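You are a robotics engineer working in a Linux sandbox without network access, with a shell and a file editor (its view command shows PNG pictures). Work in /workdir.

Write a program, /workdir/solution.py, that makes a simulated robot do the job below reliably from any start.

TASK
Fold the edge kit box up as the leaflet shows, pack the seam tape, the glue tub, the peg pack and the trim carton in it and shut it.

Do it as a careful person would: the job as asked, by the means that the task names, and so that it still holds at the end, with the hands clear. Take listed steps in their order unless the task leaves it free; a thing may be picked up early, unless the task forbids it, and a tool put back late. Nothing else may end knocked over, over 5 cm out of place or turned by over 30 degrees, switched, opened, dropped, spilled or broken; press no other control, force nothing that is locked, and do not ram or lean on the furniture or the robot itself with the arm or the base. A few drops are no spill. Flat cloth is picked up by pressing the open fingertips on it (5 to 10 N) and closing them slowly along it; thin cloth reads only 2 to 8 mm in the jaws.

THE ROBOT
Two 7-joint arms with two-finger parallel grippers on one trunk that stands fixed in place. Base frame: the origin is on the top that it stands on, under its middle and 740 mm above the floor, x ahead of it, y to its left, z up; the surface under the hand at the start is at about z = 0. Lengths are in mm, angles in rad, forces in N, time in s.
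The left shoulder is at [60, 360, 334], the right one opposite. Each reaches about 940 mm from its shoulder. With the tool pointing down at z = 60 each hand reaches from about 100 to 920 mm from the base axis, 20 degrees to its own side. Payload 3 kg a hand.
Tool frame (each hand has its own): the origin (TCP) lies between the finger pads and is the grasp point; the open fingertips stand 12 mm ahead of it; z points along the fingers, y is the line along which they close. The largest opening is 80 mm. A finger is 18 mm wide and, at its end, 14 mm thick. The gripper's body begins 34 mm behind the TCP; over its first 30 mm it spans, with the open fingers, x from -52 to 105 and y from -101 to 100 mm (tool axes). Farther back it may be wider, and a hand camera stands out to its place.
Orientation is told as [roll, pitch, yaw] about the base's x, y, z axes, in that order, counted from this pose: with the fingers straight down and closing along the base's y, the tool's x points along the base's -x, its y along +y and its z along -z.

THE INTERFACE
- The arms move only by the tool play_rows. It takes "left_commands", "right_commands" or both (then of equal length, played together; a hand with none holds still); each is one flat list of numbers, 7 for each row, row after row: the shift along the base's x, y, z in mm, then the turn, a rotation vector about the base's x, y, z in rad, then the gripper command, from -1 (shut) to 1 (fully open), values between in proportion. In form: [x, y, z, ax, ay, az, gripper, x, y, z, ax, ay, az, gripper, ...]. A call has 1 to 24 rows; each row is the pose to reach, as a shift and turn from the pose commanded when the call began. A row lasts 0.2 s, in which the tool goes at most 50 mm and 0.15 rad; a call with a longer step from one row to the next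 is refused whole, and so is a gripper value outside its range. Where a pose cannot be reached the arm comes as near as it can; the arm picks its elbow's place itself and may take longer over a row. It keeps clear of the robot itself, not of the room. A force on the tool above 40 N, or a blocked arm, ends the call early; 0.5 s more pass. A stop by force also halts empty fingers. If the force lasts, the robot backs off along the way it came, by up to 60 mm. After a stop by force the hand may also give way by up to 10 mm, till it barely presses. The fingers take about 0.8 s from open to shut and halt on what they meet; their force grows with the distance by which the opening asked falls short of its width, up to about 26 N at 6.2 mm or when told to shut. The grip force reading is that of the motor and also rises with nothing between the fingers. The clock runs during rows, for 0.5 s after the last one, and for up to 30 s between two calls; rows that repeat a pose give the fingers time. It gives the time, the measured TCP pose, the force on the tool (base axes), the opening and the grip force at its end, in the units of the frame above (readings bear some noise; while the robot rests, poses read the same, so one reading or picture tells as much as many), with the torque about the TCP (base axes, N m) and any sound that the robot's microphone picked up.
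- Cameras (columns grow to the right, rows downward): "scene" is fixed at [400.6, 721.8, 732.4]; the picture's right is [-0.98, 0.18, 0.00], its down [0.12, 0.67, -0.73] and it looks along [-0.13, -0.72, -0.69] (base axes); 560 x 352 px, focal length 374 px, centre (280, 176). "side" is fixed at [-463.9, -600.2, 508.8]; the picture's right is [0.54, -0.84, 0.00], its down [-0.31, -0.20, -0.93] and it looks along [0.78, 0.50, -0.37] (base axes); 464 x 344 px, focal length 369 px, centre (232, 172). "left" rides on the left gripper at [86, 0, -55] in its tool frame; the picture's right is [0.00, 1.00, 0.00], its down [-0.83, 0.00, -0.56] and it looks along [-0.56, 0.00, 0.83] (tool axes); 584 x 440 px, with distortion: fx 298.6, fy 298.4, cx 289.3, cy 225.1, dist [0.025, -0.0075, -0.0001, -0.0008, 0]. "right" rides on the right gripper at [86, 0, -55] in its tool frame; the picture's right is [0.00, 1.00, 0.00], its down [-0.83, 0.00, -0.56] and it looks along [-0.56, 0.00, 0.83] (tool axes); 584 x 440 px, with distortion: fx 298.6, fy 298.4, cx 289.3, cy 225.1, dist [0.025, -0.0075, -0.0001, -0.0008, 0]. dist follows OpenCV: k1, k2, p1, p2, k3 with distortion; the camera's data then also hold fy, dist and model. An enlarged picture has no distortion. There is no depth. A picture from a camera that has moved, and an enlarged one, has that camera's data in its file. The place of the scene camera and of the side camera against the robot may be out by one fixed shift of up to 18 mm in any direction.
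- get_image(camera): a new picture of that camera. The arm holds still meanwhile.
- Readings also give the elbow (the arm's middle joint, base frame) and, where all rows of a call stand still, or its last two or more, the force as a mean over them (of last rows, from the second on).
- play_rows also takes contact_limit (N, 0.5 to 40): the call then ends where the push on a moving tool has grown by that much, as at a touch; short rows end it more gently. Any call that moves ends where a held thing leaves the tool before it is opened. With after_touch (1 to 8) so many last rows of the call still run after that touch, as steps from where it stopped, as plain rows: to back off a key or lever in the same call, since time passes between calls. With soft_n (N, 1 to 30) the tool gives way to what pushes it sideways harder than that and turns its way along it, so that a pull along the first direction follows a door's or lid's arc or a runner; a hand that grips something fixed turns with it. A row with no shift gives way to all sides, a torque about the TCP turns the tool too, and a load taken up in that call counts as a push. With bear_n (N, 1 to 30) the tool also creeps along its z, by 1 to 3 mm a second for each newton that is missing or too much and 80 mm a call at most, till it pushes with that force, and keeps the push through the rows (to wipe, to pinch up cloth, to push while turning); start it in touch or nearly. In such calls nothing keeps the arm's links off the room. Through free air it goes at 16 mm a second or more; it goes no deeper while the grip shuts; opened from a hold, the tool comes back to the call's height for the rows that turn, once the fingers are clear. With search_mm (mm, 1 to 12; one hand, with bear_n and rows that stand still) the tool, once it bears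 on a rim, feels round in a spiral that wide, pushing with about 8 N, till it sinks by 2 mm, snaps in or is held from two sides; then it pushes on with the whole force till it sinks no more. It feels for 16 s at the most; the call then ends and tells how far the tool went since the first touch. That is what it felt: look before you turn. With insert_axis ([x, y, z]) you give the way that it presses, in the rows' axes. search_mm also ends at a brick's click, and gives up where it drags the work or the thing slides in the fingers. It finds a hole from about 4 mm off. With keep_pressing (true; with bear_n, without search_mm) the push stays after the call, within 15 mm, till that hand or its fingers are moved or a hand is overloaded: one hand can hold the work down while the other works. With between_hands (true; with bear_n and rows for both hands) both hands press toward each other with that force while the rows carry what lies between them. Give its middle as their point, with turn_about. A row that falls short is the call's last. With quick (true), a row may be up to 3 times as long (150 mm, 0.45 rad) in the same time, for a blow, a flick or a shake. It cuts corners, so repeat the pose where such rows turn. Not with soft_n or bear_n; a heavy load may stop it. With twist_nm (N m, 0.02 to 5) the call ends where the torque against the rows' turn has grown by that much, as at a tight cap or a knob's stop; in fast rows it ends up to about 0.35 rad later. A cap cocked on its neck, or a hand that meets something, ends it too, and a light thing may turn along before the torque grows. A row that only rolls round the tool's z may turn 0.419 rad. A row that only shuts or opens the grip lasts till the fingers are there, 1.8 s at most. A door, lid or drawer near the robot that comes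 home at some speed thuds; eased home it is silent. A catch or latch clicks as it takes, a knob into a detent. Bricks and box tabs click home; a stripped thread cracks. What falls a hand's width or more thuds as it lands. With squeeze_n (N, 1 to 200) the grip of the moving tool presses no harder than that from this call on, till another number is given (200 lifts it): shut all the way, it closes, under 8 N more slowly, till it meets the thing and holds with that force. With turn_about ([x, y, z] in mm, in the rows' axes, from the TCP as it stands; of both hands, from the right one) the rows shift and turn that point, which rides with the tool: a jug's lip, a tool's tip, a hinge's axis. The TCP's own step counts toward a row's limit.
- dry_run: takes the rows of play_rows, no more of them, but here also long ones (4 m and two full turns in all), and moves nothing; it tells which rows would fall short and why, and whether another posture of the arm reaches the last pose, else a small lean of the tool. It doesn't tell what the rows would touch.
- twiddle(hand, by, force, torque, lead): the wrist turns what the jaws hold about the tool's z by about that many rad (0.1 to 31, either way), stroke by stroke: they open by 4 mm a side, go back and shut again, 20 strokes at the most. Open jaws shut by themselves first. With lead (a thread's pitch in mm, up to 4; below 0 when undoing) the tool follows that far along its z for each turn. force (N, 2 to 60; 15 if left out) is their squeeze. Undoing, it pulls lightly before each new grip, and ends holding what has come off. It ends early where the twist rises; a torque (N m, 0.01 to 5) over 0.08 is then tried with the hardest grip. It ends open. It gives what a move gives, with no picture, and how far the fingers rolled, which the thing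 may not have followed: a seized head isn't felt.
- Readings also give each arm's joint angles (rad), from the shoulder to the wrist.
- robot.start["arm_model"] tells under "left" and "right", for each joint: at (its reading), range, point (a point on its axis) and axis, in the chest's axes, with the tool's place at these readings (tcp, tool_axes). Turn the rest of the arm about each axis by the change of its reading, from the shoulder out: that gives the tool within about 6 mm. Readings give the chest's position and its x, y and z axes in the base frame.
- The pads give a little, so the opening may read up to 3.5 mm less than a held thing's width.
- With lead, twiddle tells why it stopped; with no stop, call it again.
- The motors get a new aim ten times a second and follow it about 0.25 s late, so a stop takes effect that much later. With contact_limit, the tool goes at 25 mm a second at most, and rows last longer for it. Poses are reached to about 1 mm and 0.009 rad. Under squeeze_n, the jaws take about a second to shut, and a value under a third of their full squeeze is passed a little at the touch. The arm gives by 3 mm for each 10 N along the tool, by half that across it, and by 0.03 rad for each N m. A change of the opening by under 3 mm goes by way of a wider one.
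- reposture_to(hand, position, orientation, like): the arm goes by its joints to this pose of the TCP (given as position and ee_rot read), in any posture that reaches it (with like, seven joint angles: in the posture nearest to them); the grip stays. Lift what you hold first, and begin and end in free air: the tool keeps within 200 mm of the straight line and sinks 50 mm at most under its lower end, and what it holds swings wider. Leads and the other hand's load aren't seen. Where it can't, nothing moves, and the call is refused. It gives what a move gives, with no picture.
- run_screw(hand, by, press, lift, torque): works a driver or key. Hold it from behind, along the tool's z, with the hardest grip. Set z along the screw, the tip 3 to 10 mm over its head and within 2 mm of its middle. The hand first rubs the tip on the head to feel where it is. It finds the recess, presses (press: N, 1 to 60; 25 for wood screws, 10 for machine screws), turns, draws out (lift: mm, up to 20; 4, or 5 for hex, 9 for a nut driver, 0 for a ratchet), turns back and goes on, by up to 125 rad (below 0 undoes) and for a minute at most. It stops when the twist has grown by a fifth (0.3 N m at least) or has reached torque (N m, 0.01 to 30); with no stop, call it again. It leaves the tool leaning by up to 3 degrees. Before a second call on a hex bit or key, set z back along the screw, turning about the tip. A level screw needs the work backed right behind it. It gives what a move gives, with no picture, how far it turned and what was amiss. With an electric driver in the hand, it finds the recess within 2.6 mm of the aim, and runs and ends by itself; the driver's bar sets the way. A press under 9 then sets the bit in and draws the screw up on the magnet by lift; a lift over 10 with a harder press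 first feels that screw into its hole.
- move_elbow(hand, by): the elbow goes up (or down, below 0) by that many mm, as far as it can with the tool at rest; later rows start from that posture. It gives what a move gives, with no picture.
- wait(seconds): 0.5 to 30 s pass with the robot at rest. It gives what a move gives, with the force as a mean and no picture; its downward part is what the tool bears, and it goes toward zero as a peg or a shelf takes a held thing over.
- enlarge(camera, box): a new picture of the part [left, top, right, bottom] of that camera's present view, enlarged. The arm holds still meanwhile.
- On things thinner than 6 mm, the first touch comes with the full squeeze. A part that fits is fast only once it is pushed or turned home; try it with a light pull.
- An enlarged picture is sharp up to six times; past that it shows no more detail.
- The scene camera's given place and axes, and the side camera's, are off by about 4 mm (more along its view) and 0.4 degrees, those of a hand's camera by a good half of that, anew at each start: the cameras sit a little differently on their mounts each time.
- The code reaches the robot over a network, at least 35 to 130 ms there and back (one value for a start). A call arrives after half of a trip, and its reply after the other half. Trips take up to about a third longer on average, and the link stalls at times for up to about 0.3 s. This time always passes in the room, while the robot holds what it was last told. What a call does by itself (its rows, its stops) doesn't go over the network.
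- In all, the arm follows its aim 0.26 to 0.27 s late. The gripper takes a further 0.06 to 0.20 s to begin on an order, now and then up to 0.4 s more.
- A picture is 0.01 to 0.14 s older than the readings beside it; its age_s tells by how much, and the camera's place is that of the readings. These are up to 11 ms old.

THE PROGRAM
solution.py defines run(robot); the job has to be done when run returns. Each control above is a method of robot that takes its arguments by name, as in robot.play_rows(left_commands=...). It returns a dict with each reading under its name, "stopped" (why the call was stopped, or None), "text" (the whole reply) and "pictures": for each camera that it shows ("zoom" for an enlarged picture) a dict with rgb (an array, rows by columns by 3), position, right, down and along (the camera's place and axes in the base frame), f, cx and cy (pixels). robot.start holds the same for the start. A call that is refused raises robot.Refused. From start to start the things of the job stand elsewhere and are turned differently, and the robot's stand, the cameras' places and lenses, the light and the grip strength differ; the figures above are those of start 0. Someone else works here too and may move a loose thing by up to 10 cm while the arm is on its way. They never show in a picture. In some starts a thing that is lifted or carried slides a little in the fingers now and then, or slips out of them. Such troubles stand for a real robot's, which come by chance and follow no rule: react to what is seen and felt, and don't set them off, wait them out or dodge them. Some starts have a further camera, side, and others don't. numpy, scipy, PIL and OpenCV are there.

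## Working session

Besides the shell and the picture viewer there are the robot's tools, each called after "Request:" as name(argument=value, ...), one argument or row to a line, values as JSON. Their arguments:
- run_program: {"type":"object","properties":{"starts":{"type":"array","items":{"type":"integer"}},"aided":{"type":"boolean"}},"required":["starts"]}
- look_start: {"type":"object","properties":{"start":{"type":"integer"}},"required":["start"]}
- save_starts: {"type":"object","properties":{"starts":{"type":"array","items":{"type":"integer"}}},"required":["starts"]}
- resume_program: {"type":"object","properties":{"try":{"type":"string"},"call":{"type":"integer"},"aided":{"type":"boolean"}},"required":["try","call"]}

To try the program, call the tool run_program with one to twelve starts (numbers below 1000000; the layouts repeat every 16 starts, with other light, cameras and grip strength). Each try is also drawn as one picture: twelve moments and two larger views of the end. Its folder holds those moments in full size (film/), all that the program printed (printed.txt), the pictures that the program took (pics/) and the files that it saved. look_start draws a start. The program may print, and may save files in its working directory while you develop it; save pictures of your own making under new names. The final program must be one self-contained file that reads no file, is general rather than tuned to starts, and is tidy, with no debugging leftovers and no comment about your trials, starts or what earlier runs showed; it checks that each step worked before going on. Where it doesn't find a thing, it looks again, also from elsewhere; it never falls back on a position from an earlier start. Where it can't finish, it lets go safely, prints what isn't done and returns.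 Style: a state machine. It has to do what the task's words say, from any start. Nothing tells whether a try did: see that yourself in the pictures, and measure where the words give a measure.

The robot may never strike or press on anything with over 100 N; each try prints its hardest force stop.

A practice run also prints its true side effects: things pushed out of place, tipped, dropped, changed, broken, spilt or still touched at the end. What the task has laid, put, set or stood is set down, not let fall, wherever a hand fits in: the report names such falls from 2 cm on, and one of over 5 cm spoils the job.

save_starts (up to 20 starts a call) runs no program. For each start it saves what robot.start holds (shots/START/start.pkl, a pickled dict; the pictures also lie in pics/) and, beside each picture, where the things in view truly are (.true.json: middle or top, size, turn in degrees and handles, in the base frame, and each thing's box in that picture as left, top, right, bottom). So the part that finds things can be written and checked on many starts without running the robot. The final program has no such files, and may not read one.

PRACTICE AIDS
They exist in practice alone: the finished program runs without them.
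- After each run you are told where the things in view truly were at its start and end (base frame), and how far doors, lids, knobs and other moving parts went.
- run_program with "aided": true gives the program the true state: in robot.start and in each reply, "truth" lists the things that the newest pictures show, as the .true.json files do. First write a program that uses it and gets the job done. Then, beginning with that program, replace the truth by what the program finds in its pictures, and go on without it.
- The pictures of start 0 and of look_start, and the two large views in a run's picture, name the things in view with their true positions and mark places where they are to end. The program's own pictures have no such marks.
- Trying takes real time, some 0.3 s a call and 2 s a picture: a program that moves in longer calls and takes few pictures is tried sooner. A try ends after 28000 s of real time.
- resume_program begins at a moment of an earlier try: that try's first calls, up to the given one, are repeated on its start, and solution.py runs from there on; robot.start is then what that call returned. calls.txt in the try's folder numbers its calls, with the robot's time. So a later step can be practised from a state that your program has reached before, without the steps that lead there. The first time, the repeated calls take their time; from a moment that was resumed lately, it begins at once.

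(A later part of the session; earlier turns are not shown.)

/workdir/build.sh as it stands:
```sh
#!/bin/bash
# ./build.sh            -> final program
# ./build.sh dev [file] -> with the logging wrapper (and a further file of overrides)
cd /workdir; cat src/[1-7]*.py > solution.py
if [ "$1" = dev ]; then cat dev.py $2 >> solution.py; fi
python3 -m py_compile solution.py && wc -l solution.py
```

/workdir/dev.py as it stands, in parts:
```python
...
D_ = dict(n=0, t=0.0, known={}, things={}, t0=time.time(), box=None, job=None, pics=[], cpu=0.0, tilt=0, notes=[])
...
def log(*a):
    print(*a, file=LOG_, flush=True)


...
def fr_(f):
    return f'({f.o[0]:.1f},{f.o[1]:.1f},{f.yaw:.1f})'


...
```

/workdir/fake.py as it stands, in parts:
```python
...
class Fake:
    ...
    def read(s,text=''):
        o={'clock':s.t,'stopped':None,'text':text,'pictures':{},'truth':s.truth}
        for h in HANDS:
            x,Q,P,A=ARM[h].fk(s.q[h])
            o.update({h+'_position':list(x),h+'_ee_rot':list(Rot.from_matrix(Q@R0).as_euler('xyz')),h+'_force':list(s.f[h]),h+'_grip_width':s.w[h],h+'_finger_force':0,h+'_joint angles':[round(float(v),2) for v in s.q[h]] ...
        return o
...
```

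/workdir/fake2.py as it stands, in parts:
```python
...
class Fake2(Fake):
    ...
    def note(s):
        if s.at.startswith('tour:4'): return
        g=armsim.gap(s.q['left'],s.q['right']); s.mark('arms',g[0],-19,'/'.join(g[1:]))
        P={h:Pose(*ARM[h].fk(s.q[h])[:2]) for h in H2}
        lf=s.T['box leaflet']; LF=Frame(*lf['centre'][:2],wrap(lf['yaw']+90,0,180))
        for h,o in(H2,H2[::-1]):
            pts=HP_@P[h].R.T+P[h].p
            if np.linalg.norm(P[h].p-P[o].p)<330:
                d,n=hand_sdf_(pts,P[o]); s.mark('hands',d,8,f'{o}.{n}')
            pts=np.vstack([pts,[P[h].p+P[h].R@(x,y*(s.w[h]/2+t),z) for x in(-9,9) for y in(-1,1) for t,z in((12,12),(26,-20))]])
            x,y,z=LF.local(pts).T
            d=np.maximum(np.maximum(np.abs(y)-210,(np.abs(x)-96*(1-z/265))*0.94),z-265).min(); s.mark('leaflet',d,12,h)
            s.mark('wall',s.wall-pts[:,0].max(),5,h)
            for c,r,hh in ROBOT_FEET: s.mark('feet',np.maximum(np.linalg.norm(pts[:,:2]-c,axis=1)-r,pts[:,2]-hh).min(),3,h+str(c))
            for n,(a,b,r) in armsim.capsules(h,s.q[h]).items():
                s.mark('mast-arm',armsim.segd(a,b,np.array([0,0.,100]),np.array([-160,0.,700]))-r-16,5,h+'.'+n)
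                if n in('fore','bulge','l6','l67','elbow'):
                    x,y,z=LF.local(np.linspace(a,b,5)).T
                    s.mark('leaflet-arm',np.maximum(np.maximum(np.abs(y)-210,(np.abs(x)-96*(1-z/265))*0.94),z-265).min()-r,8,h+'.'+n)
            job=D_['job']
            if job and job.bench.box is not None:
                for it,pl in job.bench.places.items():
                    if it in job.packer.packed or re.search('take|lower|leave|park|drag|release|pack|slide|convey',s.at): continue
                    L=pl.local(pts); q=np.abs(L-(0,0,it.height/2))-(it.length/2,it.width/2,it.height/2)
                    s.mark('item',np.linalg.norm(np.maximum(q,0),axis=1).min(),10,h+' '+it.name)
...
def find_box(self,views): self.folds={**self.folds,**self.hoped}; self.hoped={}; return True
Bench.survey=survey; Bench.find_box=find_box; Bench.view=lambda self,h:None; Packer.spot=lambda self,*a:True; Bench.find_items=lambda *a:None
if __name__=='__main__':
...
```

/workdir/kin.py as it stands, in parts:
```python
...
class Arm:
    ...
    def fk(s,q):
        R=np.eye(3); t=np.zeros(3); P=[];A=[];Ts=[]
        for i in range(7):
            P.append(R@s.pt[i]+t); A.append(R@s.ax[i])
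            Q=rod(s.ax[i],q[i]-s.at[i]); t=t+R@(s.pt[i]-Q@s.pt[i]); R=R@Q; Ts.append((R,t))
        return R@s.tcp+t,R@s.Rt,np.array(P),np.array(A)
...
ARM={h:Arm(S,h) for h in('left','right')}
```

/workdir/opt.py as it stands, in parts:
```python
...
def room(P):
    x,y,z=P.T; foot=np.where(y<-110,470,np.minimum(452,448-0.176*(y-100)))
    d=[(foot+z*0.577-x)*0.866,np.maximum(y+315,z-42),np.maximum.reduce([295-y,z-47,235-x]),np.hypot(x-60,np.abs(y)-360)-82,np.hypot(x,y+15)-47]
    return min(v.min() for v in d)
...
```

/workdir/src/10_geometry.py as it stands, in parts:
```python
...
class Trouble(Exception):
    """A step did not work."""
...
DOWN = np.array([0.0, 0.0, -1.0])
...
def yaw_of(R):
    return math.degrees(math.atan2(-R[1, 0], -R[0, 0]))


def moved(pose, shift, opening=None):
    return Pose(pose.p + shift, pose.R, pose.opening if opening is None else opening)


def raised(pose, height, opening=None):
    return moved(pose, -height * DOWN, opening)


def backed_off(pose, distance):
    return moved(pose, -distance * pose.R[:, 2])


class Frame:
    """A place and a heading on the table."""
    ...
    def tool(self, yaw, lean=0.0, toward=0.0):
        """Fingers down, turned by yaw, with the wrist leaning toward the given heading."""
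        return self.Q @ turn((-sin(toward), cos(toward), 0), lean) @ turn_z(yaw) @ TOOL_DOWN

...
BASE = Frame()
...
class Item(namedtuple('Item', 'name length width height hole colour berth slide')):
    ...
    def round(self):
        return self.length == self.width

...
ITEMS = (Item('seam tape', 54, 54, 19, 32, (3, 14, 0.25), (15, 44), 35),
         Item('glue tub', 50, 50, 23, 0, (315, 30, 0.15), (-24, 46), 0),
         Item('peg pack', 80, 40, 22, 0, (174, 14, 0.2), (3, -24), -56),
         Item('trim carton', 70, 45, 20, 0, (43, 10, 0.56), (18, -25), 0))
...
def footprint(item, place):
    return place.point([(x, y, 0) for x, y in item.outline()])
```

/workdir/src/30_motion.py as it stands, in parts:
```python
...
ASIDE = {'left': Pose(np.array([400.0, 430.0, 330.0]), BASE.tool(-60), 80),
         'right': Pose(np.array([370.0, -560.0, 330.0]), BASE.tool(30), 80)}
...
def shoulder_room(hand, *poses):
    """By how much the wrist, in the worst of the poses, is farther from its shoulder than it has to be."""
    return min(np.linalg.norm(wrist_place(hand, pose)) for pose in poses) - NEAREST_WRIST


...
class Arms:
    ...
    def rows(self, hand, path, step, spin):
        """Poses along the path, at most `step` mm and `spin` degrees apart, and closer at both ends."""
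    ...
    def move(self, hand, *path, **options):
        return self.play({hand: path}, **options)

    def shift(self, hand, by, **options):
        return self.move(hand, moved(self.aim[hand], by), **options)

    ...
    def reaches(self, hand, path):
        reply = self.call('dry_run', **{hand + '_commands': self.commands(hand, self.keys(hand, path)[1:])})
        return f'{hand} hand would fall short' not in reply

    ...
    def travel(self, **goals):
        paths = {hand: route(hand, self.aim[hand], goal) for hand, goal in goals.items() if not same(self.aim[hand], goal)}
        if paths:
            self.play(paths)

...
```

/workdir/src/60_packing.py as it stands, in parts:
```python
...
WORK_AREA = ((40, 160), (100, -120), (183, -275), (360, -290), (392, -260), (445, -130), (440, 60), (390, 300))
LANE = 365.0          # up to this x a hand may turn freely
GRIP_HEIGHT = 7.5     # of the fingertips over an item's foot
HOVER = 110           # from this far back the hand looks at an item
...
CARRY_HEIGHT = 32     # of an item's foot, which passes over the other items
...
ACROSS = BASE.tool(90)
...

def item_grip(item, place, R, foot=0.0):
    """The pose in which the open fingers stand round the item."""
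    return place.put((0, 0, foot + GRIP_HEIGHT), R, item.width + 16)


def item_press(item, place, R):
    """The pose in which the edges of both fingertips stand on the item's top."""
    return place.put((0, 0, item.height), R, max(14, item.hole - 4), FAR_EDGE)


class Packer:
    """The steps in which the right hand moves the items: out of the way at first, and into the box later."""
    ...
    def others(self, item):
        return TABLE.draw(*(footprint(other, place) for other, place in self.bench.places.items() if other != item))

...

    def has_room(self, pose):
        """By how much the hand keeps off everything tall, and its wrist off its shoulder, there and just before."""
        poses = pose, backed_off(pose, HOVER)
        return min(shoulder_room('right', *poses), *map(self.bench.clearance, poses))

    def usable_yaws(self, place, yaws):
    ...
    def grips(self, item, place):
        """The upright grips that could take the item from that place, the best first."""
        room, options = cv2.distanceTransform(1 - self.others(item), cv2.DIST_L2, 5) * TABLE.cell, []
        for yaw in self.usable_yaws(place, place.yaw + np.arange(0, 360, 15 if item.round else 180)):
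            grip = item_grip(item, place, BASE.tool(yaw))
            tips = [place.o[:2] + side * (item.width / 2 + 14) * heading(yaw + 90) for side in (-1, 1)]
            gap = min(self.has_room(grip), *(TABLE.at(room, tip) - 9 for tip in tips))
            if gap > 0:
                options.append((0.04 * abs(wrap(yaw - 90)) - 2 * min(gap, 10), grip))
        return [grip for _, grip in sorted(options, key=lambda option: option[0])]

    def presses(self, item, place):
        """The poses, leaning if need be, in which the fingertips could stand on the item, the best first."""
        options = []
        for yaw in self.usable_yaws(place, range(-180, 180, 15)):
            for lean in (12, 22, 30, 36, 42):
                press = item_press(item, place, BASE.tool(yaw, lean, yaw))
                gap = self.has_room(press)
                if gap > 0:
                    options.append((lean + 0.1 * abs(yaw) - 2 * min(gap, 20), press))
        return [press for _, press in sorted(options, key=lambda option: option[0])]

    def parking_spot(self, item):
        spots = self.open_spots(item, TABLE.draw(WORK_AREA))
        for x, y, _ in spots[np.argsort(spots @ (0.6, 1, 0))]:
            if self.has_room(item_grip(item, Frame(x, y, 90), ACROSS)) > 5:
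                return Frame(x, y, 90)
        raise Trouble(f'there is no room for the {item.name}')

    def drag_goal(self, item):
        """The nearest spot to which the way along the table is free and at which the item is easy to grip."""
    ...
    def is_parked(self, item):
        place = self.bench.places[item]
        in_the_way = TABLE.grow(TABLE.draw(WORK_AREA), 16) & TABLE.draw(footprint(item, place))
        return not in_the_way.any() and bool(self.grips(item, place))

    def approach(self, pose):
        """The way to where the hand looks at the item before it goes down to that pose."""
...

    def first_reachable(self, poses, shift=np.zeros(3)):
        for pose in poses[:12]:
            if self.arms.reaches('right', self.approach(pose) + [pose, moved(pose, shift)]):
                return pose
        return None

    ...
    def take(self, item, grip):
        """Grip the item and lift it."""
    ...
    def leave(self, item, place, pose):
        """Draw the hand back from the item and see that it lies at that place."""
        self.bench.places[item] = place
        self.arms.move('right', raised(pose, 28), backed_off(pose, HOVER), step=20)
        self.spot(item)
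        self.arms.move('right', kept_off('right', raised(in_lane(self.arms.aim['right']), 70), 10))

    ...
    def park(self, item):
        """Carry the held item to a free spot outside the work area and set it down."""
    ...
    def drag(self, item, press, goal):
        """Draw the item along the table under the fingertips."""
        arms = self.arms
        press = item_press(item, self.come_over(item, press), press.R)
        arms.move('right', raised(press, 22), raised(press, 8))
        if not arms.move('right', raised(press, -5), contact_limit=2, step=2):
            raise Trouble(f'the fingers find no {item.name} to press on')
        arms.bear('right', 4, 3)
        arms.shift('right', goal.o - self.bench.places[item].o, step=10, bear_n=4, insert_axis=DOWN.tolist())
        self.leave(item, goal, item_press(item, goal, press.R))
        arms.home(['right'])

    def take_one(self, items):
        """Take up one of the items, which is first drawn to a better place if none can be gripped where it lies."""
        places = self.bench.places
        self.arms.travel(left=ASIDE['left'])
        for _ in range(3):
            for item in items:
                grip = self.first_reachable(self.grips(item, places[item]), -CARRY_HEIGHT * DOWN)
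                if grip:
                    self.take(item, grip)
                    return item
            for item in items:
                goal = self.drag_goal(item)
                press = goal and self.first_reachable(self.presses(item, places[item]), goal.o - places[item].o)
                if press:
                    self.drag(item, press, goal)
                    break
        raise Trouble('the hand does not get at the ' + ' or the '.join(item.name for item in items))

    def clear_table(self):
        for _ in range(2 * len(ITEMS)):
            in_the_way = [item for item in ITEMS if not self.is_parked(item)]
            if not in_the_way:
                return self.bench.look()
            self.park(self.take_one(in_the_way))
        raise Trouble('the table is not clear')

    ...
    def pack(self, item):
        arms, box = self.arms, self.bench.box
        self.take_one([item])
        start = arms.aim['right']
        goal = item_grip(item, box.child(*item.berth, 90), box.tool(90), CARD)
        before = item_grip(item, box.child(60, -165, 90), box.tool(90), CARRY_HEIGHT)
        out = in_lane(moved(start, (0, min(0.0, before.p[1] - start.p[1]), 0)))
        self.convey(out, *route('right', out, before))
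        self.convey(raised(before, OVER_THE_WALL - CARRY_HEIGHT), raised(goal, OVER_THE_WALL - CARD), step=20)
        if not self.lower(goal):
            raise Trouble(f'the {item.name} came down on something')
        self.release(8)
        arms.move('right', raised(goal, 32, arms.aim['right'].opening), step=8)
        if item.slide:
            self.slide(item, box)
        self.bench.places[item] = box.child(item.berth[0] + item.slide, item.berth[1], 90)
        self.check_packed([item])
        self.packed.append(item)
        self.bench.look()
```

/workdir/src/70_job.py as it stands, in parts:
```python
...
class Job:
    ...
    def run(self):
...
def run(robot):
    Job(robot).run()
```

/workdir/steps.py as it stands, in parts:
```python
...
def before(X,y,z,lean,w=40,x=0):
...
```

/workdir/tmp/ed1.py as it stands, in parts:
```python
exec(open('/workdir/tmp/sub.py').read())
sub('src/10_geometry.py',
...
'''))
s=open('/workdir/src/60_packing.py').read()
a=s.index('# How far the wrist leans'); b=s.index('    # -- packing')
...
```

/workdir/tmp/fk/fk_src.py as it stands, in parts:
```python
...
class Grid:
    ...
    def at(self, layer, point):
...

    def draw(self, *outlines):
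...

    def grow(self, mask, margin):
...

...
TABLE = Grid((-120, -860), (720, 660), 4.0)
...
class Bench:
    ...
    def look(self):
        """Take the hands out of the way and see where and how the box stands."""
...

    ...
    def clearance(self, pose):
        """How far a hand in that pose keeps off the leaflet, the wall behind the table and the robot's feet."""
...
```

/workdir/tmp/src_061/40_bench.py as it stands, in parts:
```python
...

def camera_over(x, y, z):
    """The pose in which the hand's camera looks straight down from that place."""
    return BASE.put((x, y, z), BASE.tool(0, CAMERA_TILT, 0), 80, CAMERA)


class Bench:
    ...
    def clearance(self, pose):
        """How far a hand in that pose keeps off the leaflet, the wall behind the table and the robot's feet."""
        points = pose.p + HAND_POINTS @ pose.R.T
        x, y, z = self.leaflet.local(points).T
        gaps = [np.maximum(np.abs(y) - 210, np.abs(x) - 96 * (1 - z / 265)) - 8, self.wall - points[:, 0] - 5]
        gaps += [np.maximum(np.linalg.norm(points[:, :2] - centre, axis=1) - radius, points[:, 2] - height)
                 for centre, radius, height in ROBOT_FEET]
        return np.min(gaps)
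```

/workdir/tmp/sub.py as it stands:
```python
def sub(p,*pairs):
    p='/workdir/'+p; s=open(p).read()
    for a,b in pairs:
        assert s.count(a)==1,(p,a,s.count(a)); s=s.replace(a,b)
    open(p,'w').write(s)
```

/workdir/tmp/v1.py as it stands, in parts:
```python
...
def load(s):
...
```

```bash
cd /workdir && sed -i 's/Packer.spot=lambda self,\*a:True;/Packer.spot=lambda self,*a:True; Packer.check_held=lambda s:None;/' fake2.py && cat > fk.sh <<'E'
#!/bin/bash
cd /workdir
(timeout 570 python3 fake2.py 0 1 2 3 4 5 6 7 > tmp/a.txt 2>&1 & timeout 570 python3 fake2.py 8 9 10 11 12 13 14 15 > tmp/b.txt 2>&1; wait)
cat tmp/a.txt tmp/b.txt | grep -v "^ *File\|^ *[~^]\|^    [a-z]" | sed -e 's/seam tape/T/g;s/glue tub/G/g;s/peg pack/P/g;s/trim carton/C/g;s/\.0//g;s/ |clear the table//' | cut -c1-150 | head -${1:-90}
E
STOP="fold up the left side" bash fk.sh
```

```text
## layout 0
   t 198 T(452,-356,90) G(536,-356,90) P(456,-276,90) C(372,-348,90)
   reach -5  @ drag:4<take_one:14
## layout 1
   t 178 T(252,-800,90) G(252,-736,90) P(332,-788,90) C(255,-629,-80)
   leaflet -1 right @ take:6<take_one:8
   leaflet 2 right @ convey:1<take:11
## layout 2
   WARN the table is not clear
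   t 199 T(508,-352,90) G(84,-198,0) P(372,-344,90) C(230,-270,0)
## layout 3
   t 176 T(464,-256,90) G(496,-172,90) P(572,-156,90) C(544,-244,90)
## layout 4
   t 198 T(544,-252,90) G(464,-256,90) P(496,-172,90) C(496,-84,90)
## layout 5
   t 179 T(500,-164,90) G(584,-172,90) P(472,-244,90) C(544,-244,90)
   reach -9  @ drag:4<take_one:14
## layout 6
   t 187 T(252,-800,90) G(450,-432,0) P(332,-788,90) C(252,-724,90)
## layout 7
   t 127 T(464,-256,90) G(548,-256,90) P(496,-176,90) C(568,-184,90)
## layout 8
   t 217 T(440,-304,90) G(524,-308,90) P(480,-224,90) C(496,-136,90)
   leaflet 8 right @ drag:8<take_one:14
   leaflet -8 right @ leave:3<drag:9
   leaflet-arm -18 right.l67 @ leave:3<drag:9
## layout 9
   t 169 T(440,-304,90) G(596,-304,90) P(520,-292,90) C(484,-204,90)
## layout 10
   t 202 T(512,-304,90) G(432,-308,90) P(480,-224,90) C(496,-136,90)
   feet -36 right(-25, 0) @ come_over:1<drag:3
   mast-arm -25 right.l7 @ come_over:1<drag:3
   feet -14 right(-25, 0) @ drag:8<take_one:14
## layout 11
   t 148 T(372,-356,90) G(456,-268,90) P(452,-344,90) C(524,-344,90)
## layout 12
   t 176 T(440,-304,90) G(476,-224,90) P(596,-288,90) C(520,-296,90)
   mast-arm 3 right.fore @ drag:8<take_one:14
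## layout 13
   t 176 T(372,-356,90) G(528,-356,90) P(452,-344,90) C(464,-256,90)
   leaflet 8 right @ drag:8<take_one:14
   leaflet -18 right @ leave:3<drag:9
## layout 14
   t 172 T(500,-164,90) G(584,-172,90) P(472,-244,90) C(544,-244,90)
## layout 15
   WARN the table is not clear
   t 193 T(468,-356,90) G(260,-336,0) P(372,-344,90) C(288,-187,79)
```

```bash
cd /workdir && cat > tmp/ed2.py <<'E'
exec(open('/workdir/tmp/sub.py').read())
sub('src/60_packing.py',
('''    def has_room(self, pose):
        """By how much the hand keeps off everything tall, and its wrist off its shoulder, there and just before."""
        poses = pose, backed_off(pose, HOVER)
        return min(shoulder_room('right', *poses), *map(self.bench.clearance, poses))
''','''    def room(self, *poses):
        """By how much the hand keeps off everything tall, and its wrist off its shoulder."""
        return min(shoulder_room('right', *poses), *map(self.bench.clearance, poses))
'''),
('''        room, options = cv2.distanceTransform(1 - self.others(item), cv2.DIST_L2, 5) * TABLE.cell, []
''','''        space, options = cv2.distanceTransform(1 - self.others(item), cv2.DIST_L2, 5) * TABLE.cell, []
'''),
("min(self.has_room(grip), *(TABLE.at(room, tip) - 9 for tip in tips))","min(self.room(grip, raised(grip, HOVER)), *(TABLE.at(space, tip) - 9 for tip in tips))"),
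('''    def presses(self, item, place):
        """The poses, leaning if need be, in which the fingertips could stand on the item, the best first."""
''','''    def presses(self, item, place, goal):
        """The leaning poses in which the fingertips could stand on the item all the way to the goal, the best first."""
'''),
('''                gap = self.has_room(press)
''','''                last = item_press(item, goal, press.R)
                gap = self.room(backed_off(press, HOVER), raised(press, 10), last, raised(last, HOVER))
'''),
('''        for x, y, _ in spots[np.argsort(spots @ (0.6, 1, 0))]:
            if self.has_room(item_grip(item, Frame(x, y, 90), ACROSS)) > 5:
                return Frame(x, y, 90)
''','''        for x, y, _ in spots[np.argsort(np.linalg.norm(spots - PARKING, axis=1))]:
            place = Frame(x, y, 90)
            grip = item_grip(item, place, ACROSS)
            if self.room(grip, raised(grip, HOVER)) > 8 and not in_work_area(item, place, 24):
                return place
'''),
('''        in_the_way = TABLE.grow(TABLE.draw(WORK_AREA), 16) & TABLE.draw(footprint(item, place))
        return not in_the_way.any() and bool(self.grips(item, place))
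''','''        return not in_work_area(item, place, 14) and bool(self.grips(item, place))
'''),
('''def item_grip(item''','''def in_work_area(item, place, margin):
    area = np.float32(WORK_AREA)
    return max(cv2.pointPolygonTest(area, (x, y), True) for x, y, _ in footprint(item, place)) > -margin


def item_grip(item'''),
("LANE = 365.0 ","PARKING = (350, -420, 0)\nLANE = 365.0 "),
('''        for pose in poses[:12]:
            if self.arms.reaches('right', self.approach(pose) + [pose, moved(pose, shift)]):
                return pose
''','''        """The first of the poses to which the hand can go, and then on by that shift."""
        for pose in poses[:30]:
            path = self.approach(pose) + [raised(pose, 10), pose, moved(pose, shift)]
            if min(map(self.bench.clearance, self.arms.rows('right', path, 40, 15))) > 0 and self.arms.reaches('right', path):
                return pose
'''),
("shift=np.zeros(3)","shift"),
("        self.arms.move('right', raised(pose, 28), backed_off(pose, HOVER), step=20)\n","        self.arms.move('right', raised(pose, HOVER), step=20)\n"),
("        arms.move('right', raised(press, 22), raised(press, 8))\n","        arms.move('right', backed_off(raised(press, 8), 15), raised(press, 8), step=25)\n"),
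("self.presses(item, places[item]), goal.o","self.presses(item, places[item], goal), goal.o"),
('''    def take_one(self, items):
        """Take up one of the items, which is first drawn to a better place if none can be gripped where it lies."""
        places = self.bench.places
        self.arms.travel(left=ASIDE['left'])
        for _ in range(3):
            for item in items:
                grip = self.first_reachable(self.grips(item, places[item]), -CARRY_HEIGHT * DOWN)
                if grip:
                    self.take(item, grip)
                    return item
            for item in items:
                goal = self.drag_goal(item)
                press = goal and self.first_reachable(self.presses(item, places[item], goal), goal.o - places[item].o)
                if press:
                    self.drag(item, press, goal)
                    break
        raise Trouble('the hand does not get at the ' + ' or the '.join(item.name for item in items))

    def clear_table(self):
        for _ in range(2 * len(ITEMS)):
            in_the_way = [item for item in ITEMS if not self.is_parked(item)]
            if not in_the_way:
                return self.bench.look()
            self.park(self.take_one(in_the_way))
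''','''    def get_at(self, items):
        """Take up one of the items or, if none can be gripped where it lies, draw one to a better place."""
        places = self.bench.places
        self.arms.travel(left=ASIDE['left'])
        for item in items:
            grip = self.first_reachable(self.grips(item, places[item]), -CARRY_HEIGHT * DOWN)
            if grip:
                return self.take(item, grip)
        for item in items:
            goal = self.drag_goal(item)
            press = goal and self.first_reachable(self.presses(item, places[item], goal), goal.o - places[item].o)
            if press:
                return self.drag(item, press, goal)
        raise Trouble('the hand does not get at the ' + ' or the '.join(item.name for item in items))

    def clear_table(self):
        for _ in range(4 * len(ITEMS)):
            in_the_way = [item for item in ITEMS if not self.is_parked(item)]
            if not in_the_way:
                return self.bench.look()
            self.get_at(in_the_way)
            if self.held:
                self.park(self.held)
'''),
('''        self.take_one([item])
''','''        for _ in range(3):
            if not self.held:
                self.get_at([item])
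        if not self.held:
            raise Trouble(f'the {item.name} does not come within reach')
'''))
E
python3 tmp/ed2.py && ./build.sh && STOP="fold up the left side" bash fk.sh
```

```text
1551 solution.py
## layout 0
   t 197 T(472,-352,90) G(456,-276,90) P(552,-340,90) C(392,-348,90)
## layout 1
   t 102 T(356,-584,0) G(252,-732,0) P(392,-480,-45) C(255,-629,-80)
## layout 2
   t 183 T(508,-352,90) G(480,-288,90) P(404,-344,90) C(588,-344,90)
   mast-arm 1 right.elbow @ drag:8<get_at:12
## layout 3
   t 172 T(464,-256,90) G(496,-172,90) P(572,-156,90) C(544,-244,90)
## layout 4
   t 198 T(544,-252,90) G(464,-256,90) P(496,-172,90) C(496,-84,90)
## layout 5
   t 180 T(500,-164,90) G(584,-172,90) P(472,-244,90) C(544,-244,90)
## layout 6
   t 107 T(252,-604,0) G(450,-432,0) P(252,-708,9) C(340,-496,34)
## layout 7
   t 127 T(464,-256,90) G(548,-256,90) P(496,-176,90) C(568,-184,90)
## layout 8
   t 218 T(440,-304,90) G(524,-308,90) P(480,-224,90) C(496,-136,90)
   leaflet 8 right @ drag:8<get_at:12
## layout 9
   t 165 T(440,-304,90) G(480,-216,90) P(520,-292,90) C(592,-292,90)
## layout 10
   WARN the hand does not get at the T
Could not clear the table: the hand does not get at the T.
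   WARN the hand does not get at the T
Could not clear the table: the hand does not get at the T.
   WARN the hand does not get at the T
Could not clear the table: the hand does not get at the T.
   WARN the hand does not get at the T
Could not clear the table: the hand does not get at the T.
Not done: clear the table, fold up the left side, fold up the right side, turn in the right front ear, turn in the left front ear, roll and lock the f
   t 223 T(43,-121,0) G(432,-308,90) P(508,-292,90) C(484,-204,90)
   feet -2 right(-25, 0) @ come_over:1<drag:3
   mast-arm 2 right.bulge @ come_over:1<drag:3
   feet -3 right(-25, 0) @ drag:4<get_at:12
## layout 11
   t 149 T(372,-356,90) G(456,-268,90) P(452,-344,90) C(524,-344,90)
## layout 12
   t 177 T(440,-304,90) G(476,-224,90) P(596,-288,90) C(520,-296,90)
   mast-arm 3 right.fore @ drag:8<get_at:12
## layout 13
   t 155 T(357,-331,0) G(512,-356,90) P(436,-344,90) C(464,-256,90)
   leaflet 8 right @ drag:8<get_at:12
   leaflet 8 right @ leave:3<drag:9
## layout 14
   t 172 T(500,-164,90) G(584,-172,90) P(472,-244,90) C(544,-244,90)
## layout 15
   t 173 T(468,-356,90) G(372,-360,90) P(456,-276,90) C(548,-344,90)
```

```bash
cd /workdir && cat > tmp/d1.py <<'E'
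import sys,os; sys.path.insert(0,'/workdir')
exec(open('/workdir/fake2.py').read().split("if __name__")[0])
STOP_AT_='clear the table'
r=Fake2(10); r.wall=664; r.show=0; run(r); job=D_['job']; P=job.packer; B=job.bench
for it,f in zip(ITEMS[1:],((432,-308),(508,-292),(484,-204))): B.places[it]=Frame(*f,90)
it=ITEMS[0]; g=P.drag_goal(it); print(g and fr_(g))
pl=B.places[it]
for yaw in range(-30,121,15):
    row=[]
    for lean in (5,12,22,30,36,42):
        press=item_press(it,pl,BASE.tool(yaw,lean,yaw)); last=item_press(it,g,press.R)
        row.append('/'.join(f'{v:4.0f}' for v in (shoulder_room('right',backed_off(press,HOVER),raised(press,10)),B.clearance(raised(press,10)),B.clearance(backed_off(press,HOVER)))))
    print(yaw,' | '.join(row))
for p in P.presses(it,pl,g):
    path=P.approach(p)+[raised(p,10),p,moved(p,g.o-pl.o)]
    print(round(yaw_of(p.R)),np.round([B.clearance(x) for x in P.arms.rows('right',path,40,15)]),P.arms.reaches('right',path))
E
python3 tmp/d1.py
```

```text
(252.0,-116.0,0.0)
-30  -60/   6/  15 |  -78/  12/  26 |  -91/  21/  39 |  -89/  28/  31 |  -80/  34/  31 |  -66/  31/  27
-15  -55/ -19/  39 |  -62/ -14/  42 |  -60/  -5/  52 |  -48/   2/  48 |  -34/   7/  49 |  -20/  13/  51
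0  -50/ -20/  14 |  -46/ -22/  33 |  -30/ -23/  42 |  -14/ -20/  46 |   -2/ -17/  42 |   11/ -12/  56
15  -45/ -23/  -4 |  -31/ -24/   9 |   -9/ -22/  32 |    9/ -19/  30 |   24/ -19/  40 |   40/ -22/  32
30  -40/  -7/  -4 |  -19/ -12/  -5 |    6/ -19/   6 |   29/ -23/  21 |   47/ -26/  16 |   65/ -28/  22
45  -35/  -6/ -10 |  -11/ -10/ -10 |   20/ -13/ -10 |   46/ -17/  -7 |   66/ -21/   2 |   86/ -25/   5
60  -32/  11/   2 |   -5/  -2/ -20 |   30/ -17/ -25 |   59/ -24/ -19 |   80/ -24/ -24 |  102/ -20/ -21
75  -30/  25/  27 |   -2/  16/   0 |   37/   5/ -35 |   67/  -8/ -30 |   90/ -17/ -37 |  112/ -25/ -27
90  -29/  22/  27 |   -0/  11/  -5 |   40/ -11/ -15 |   71/ -12/ -42 |   94/ -10/ -28 |  117/ -15/ -36
105  -29/  25/  33 |   -1/  16/  -7 |   39/ -21/ -38 |   70/ -34/ -37 |   93/ -37/ -38 |  115/ -32/ -35
120  -31/  23/  38 |   -3/  17/  11 |   34/   2/ -14 |   64/  -6/ -26 |   86/  -5/ -40 |  108/ -15/ -30
```

View /workdir/runs/061_start10/pics/036_right.png

```text
The path /workdir/runs/061_start10/pics/036_right.png does not exist. Please provide a valid path.
```

```bash
cd /workdir && ls runs/061_start10/pics | grep png | sed -n 12,24p | tr '\n' ' '; python3 - <<'E'
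from PIL import Image
import glob
f=sorted(glob.glob('/workdir/runs/061_start10/pics/0[3-7]*_right.png'))
print(f)
a=[Image.open(f[0]),Image.open('/workdir/shots/10/pics/000_side.png') if glob.glob('/workdir/shots/10/pics/000_side.png') else Image.open('/workdir/shots/0/pics/000_side.png')]
im=Image.new('RGB',(584+594,440)); im.paste(a[0],(0,0)); im.paste(a[1].resize((594,440)),(584,0)); im.save('/workdir/tmp/v.png')
E
```

```text
017_right.png 022_right.png 034_right.png 045_right.png 062_left.png 063_right.png 065_left.png 066_right.png 069_left.png 070_right.png 075_left.png 076_right.png 078_left.png ['/workdir/runs/061_start10/pics/034_right.png', '/workdir/runs/061_start10/pics/045_right.png', '/workdir/runs/061_start10/pics/063_right.png', '/workdir/runs/061_start10/pics/066_right.png', '/workdir/runs/061_start10/pics/070_right.png', '/workdir/runs/061_start10/pics/076_right.png', '/workdir/runs/061_start10/pics/079_right.png']
```

View /workdir/tmp/v.png

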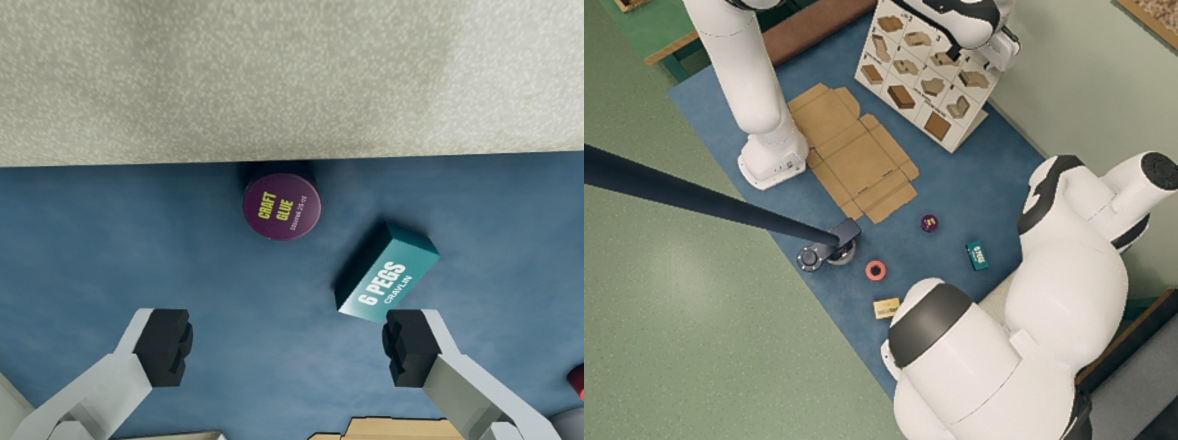

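```bash
cd /workdir && cat > tmp/ed3.py <<'E'
exec(open('/workdir/tmp/sub.py').read())
s=open('/workdir/src/40_bench.py').read()
a=s.index('ROBOT_FEET'); b=s.index('def camera_over')
s=s[:a]+'''# The robot's mast and the feet of its arms, as upright cylinders: x, y, radius and height.
ROBOT_FEET = ([(0, 0, 55, 80), (30, 0, 42, 122), (-75, 0, 42, 122), (-15, 0, 30, 200), (-45, 0, 32, 300), (-70, 0, 32, 400)]
              + [(x, y, *size) for y in (-360, 360) for x, *size in ((60, 78, 100), (60, 66, 400), (-15, 92, 100))])


'''+s[b:]
open('/workdir/src/40_bench.py','w').write(s)
sub('src/40_bench.py',('''        gaps += [np.maximum(np.linalg.norm(points[:, :2] - centre, axis=1) - radius, points[:, 2] - height)
                 for centre, radius, height in ROBOT_FEET]''','''        gaps += [np.maximum(np.linalg.norm(points[:, :2] - centre, axis=1) - radius, points[:, 2] - height)
                 for *centre, radius, height in ROBOT_FEET]'''))
sub('src/60_packing.py',("for lean in (12, 22, 30, 36, 42):","for lean in range(10, 43, 4):"))
sub('fake2.py',("for c,r,hh in ROBOT_FEET","for *c,r,hh in ROBOT_FEET"))
sub('tmp/sweep.py',("for c,r,hh in ROBOT_FEET","for *c,r,hh in ROBOT_FEET"))
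E
python3 tmp/ed3.py && ./build.sh && (STOP="fold up the left side" python3 fake2.py 10 0 8 2 | cut -c1-200 & python3 tmp/sweep.py | cut -c1-220; wait)
```

```text
1552 solution.py
The box is folded, packed and shut.
fold up the right side         leaflet 7 right 11 lift_edge:8<crease:8
turn in the right front ear    arms -9 bulge/bulge turn_ear:15<fold_front_ear:4
turn in the right front ear    leaflet 8 right 0 turn_ear:13<fold_front_ear:4
turn in the left front ear     reach -53 {'left': [0.65, -0.66, 0.0, 2.88, 0.0, 0.92, -0.92], 'right': [0.35, -0.69, 0.33, 2.88, 0.26, 0.95, -1.12]} look:2<fold_front_ear:6
roll and lock the front wall   arms -9 l6/bulge lock_front:8<fold_front:4
turn in the back ears          leaflet 3 right 0 carry:1<fold_back_ears:2
crease the right wing          box-leaflet 10 0 crease:12<fold_wing:4
lift the lid                   box-leaflet 10 0 hold_side:4<lift_lid:7
raise the back wall            leaflet 7 right 1 hold_side:5<raise_lid:10
raise the back wall            box-leaflet 10 0 carry:1<bring:21
shut the lid                   leaflet 7 right 1 hold_side:5<raise_lid:10
[[355.0, -287.0], [386.0, -260.0], [443.0, -122.0], [427.0, 51.0], [401.0, 242.0], [340.0, 302.0], [184.0, 300.0], [68.0, 241.0], [45.0, 158.0], [183.0, -269.0]]
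## layout 10
   t 203 seam tape(512.0,-304.0,90.0) glue tub(432.0,-308.0,90.0) peg pack(480.0,-224.0,90.0) trim carton(496.0,-136.0,90.0)
## layout 0
   t 196 seam tape(472.0,-352.0,90.0) glue tub(456.0,-276.0,90.0) peg pack(552.0,-340.0,90.0) trim carton(392.0,-348.0,90.0)
## layout 8
   t 219 seam tape(440.0,-304.0,90.0) glue tub(524.0,-308.0,90.0) peg pack(480.0,-224.0,90.0) trim carton(496.0,-136.0,90.0)
   leaflet 8 right @ drag:8<get_at:12 |clear the table
## layout 2
   t 183 seam tape(508.0,-352.0,90.0) glue tub(480.0,-288.0,90.0) peg pack(404.0,-344.0,90.0) trim carton(588.0,-344.0,90.0)
   mast-arm 1 right.elbow @ drag:8<get_at:12 |clear the table
```

```bash
cd /workdir && sed -n '/def play_rows/,/def wait/p' fake.py | head -40; grep -n "look:2<fold_front_ear" -B2 tmp/fk/log.txt | cut -c1-160 | tail -8
```

```text
    def play_rows(s,left_commands=None,right_commands=None,**kw):
        C={h:np.array(c).reshape(-1,7) for h,c in zip(HANDS,(left_commands,right_commands)) if c is not None}
        n=len(next(iter(C.values()))); assert n<=24
        for h,c in C.items():
            d=np.diff(np.vstack([np.zeros(3),c[:,:3]]),axis=0); assert np.linalg.norm(d,axis=1).max()<=50.01
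        if 'contact_limit' in kw: n=max(1,n//2)
        for i in range(n):
            for h,c in C.items():
                p=s.p[h]+c[i,:3]; R=Rot.from_rotvec(c[i,3:6]).as_matrix()@s.R[h]
                s.q[h],e=armsim.track(h,s.q[h],p,R); s.err=max(s.err,e); s.w[h]=40*(c[i,6]+1)
            if i%2 or i==n-1: s.note()
        for h,c in C.items():
            s.p[h]=s.p[h]+c[n-1,:3]; s.R[h]=Rot.from_rotvec(c[n-1,3:6]).as_matrix()@s.R[h]
            s.f[h]=-np.array(kw['insert_axis'],float)*kw['bear_n'] if 'insert_axis' in kw else np.zeros(3)
        s.t+=0.2*n+0.6; o=s.read()
        if 'contact_limit' in kw: o['stopped']='contact'
        return o
    def wait(s,seconds): s.t+=seconds; return s.read()
```

```bash
cd /workdir && cat > tmp/d2.py <<'E'
import sys,os; sys.path.insert(0,'/workdir')
exec(open('/workdir/fake2.py').read().split("if __name__")[0])
Packer.clear_table=lambda s:s.bench.look()
STOP_AT_='roll and lock the front wall'
def note(s):
    if D_['job'].state=='turn in the left front ear' and ('look' in s.at or 'let_go' in s.at): print(s.at,round(s.err),*[(ARM[h].fk(s.q[h])[0].round(),s.q[h].round(2).tolist()) for h in H2])
Fake2.note=note
r=Fake2(1); r.wall=705; r.show=0; run(r)
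E
python3 tmp/d2.py | cut -c1-230 | tail -16
```

```text
let_go:1<fold_front_ear:5 0 (array([183., -32.,  36.]), [1.32, 0.38, 0.05, 2.76, 0.33, -0.26, -0.07]) (array([ 301., -129.,  100.]), [0.65, -0.06, 0.16, 2.9, 0.77, 0.32, -1.97])
let_go:1<fold_front_ear:5 0 (array([183., -32.,  36.]), [1.32, 0.38, 0.05, 2.76, 0.33, -0.26, -0.07]) (array([ 301., -129.,  100.]), [0.65, -0.06, 0.16, 2.9, 0.77, 0.32, -1.97])
look:2<fold_front_ear:6 0 (array([183., -32.,  56.]), [1.37, 0.3, 0.0, 2.78, 0.36, -0.2, -0.08]) (array([ 301., -129.,  112.]), [0.63, -0.11, 0.16, 2.91, 0.71, 0.36, -1.92])
look:2<fold_front_ear:6 0 (array([183., -32.,  94.]), [1.69, 0.16, -0.3, 2.81, 0.44, -0.08, -0.13]) (array([ 301., -129.,  120.]), [0.62, -0.14, 0.16, 2.92, 0.68, 0.39, -1.89])
look:2<fold_front_ear:6 0 (array([183., -32., 111.]), [2.07, 0.11, -0.69, 2.83, 0.35, -0.02, -0.06]) (array([ 301., -129.,  120.]), [0.62, -0.14, 0.16, 2.92, 0.68, 0.39, -1.89])
look:2<fold_front_ear:6 0 (array([183., -32., 120.]), [2.38, 0.08, -1.03, 2.84, 0.22, 0.01, 0.04]) (array([ 301., -129.,  120.]), [0.62, -0.14, 0.16, 2.92, 0.68, 0.39, -1.89])
look:2<fold_front_ear:6 16 (array([203., -12., 124.]), [2.83, 0.17, -1.42, 2.81, 0.88, 0.13, -0.59]) (array([ 303., -139.,  154.]), [0.53, -0.3, 0.21, 2.94, 0.48, 0.51, -1.61])
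look:2<fold_front_ear:6 53 (array([262.,  26., 136.]), [2.83, 0.5, -1.61, 2.75, 1.14, 0.56, -1.06]) (array([ 307., -157.,  217.]), [0.41, -0.56, 0.29, 2.92, 0.32, 0.77, -1.29])
look:2<fold_front_ear:6 53 (array([264.,  96., 209.]), [2.84, 1.51, -1.86, 2.83, 1.36, 1.56, -1.4]) (array([ 309., -165.,  244.]), [0.37, -0.65, 0.32, 2.9, 0.28, 0.89, -1.18])
look:2<fold_front_ear:6 53 (array([292., 141., 240.]), [2.7, 1.47, -1.98, 2.81, 1.18, 1.59, -1.64]) (array([ 310., -169.,  255.]), [0.35, -0.68, 0.33, 2.88, 0.26, 0.93, -1.14])
look:2<fold_front_ear:6 53 (array([303., 160., 253.]), [2.64, 1.44, -2.03, 2.79, 1.11, 1.59, -1.74]) (array([ 310., -170.,  260.]), [0.35, -0.69, 0.33, 2.88, 0.26, 0.95, -1.12])
look:2<fold_front_ear:6 53 (array([308., 167., 258.]), [2.61, 1.43, -2.04, 2.78, 1.08, 1.59, -1.77]) (array([ 310., -170.,  260.]), [0.35, -0.69, 0.33, 2.88, 0.26, 0.95, -1.12])
look:2<fold_front_ear:6 53 (array([310., 170., 260.]), [2.6, 1.42, -2.05, 2.78, 1.07, 1.59, -1.79]) (array([ 310., -170.,  260.]), [0.35, -0.69, 0.33, 2.88, 0.26, 0.95, -1.12])
look:2<fold_front_ear:6 53 (array([310., 170., 260.]), [0.65, -0.66, 0.0, 2.88, 0.0, 0.92, -0.92]) (array([ 310., -170.,  260.]), [0.35, -0.69, 0.33, 2.88, 0.26, 0.95, -1.12])
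look:2<fold_front_ear:6 53 (array([310., 170., 260.]), [0.65, -0.66, 0.0, 2.88, 0.0, 0.92, -0.92]) (array([ 310., -170.,  260.]), [0.65, -0.66, 0.0, 2.88, -0.0, 0.92, -0.92])
```

```bash
cd /workdir && sed -n '1,3p;14,20p' runs/061_start10/calls.txt | cut -c1-140; tail -1 runs/061_start10/calls.txt | cut -c1-140; tail -1 runs/061_start10/log.txt; cat > R.py <<'E'
"""R.py RUN START 'state name' [occurrence] [extra override lines...] : build a dev program that resumes there"""
import sys,pickle,zlib,base64,subprocess
run,start,state=sys.argv[1:4]; k=int(sys.argv[4]) if len(sys.argv)>4 else 0
s=[x for x in pickle.load(open(f'/workdir/runs/{run}_start{start}/snaps.pkl','rb')) if x['state']==state][k]
open('/workdir/tmp/o2.py','w').write(f"TRIES = 2\nRESUME_ = {base64.b64encode(zlib.compress(pickle.dumps(s)))!r}\n"+'\n'.join(sys.argv[5:])+'\n')
subprocess.run(['/workdir/build.sh','dev','tmp/o2.py']); print('call',s['n'],'t',s['t'])
E
cat > S.sh <<'E'
#!/bin/bash
# ./S.sh RUN : one line per start, and the troubles
for d in $(ls -d runs/$1_start* | sort -V); do echo "## ${d#runs/} $(tail -1 $d/log.txt | cut -c5-90)"; grep '^\*\*\*\|REFUSED' $d/log.txt | sed -e 's/\*\*\* TROUBLE in/  */' -e 's/(the readings are.*//' -e 's/; the commanded.*//' | cut -c1-${W:-170}; done
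E
chmod +x S.sh; ./build.sh dev tmp/o1.py
```

```text
1 2.0 s play_rows
2 4.7 s play_rows
3 4.8 s get_image
14 18.2 s get_image
15 18.4 s get_image
16 23.0 s play_rows
17 23.1 s dry_run
18 25.8 s play_rows
19 25.9 s get_image
20 28.2 s play_rows
139 253.2 s dry_run
=== END state=clear the table call 139 t253 real 254
1823 solution.py
```

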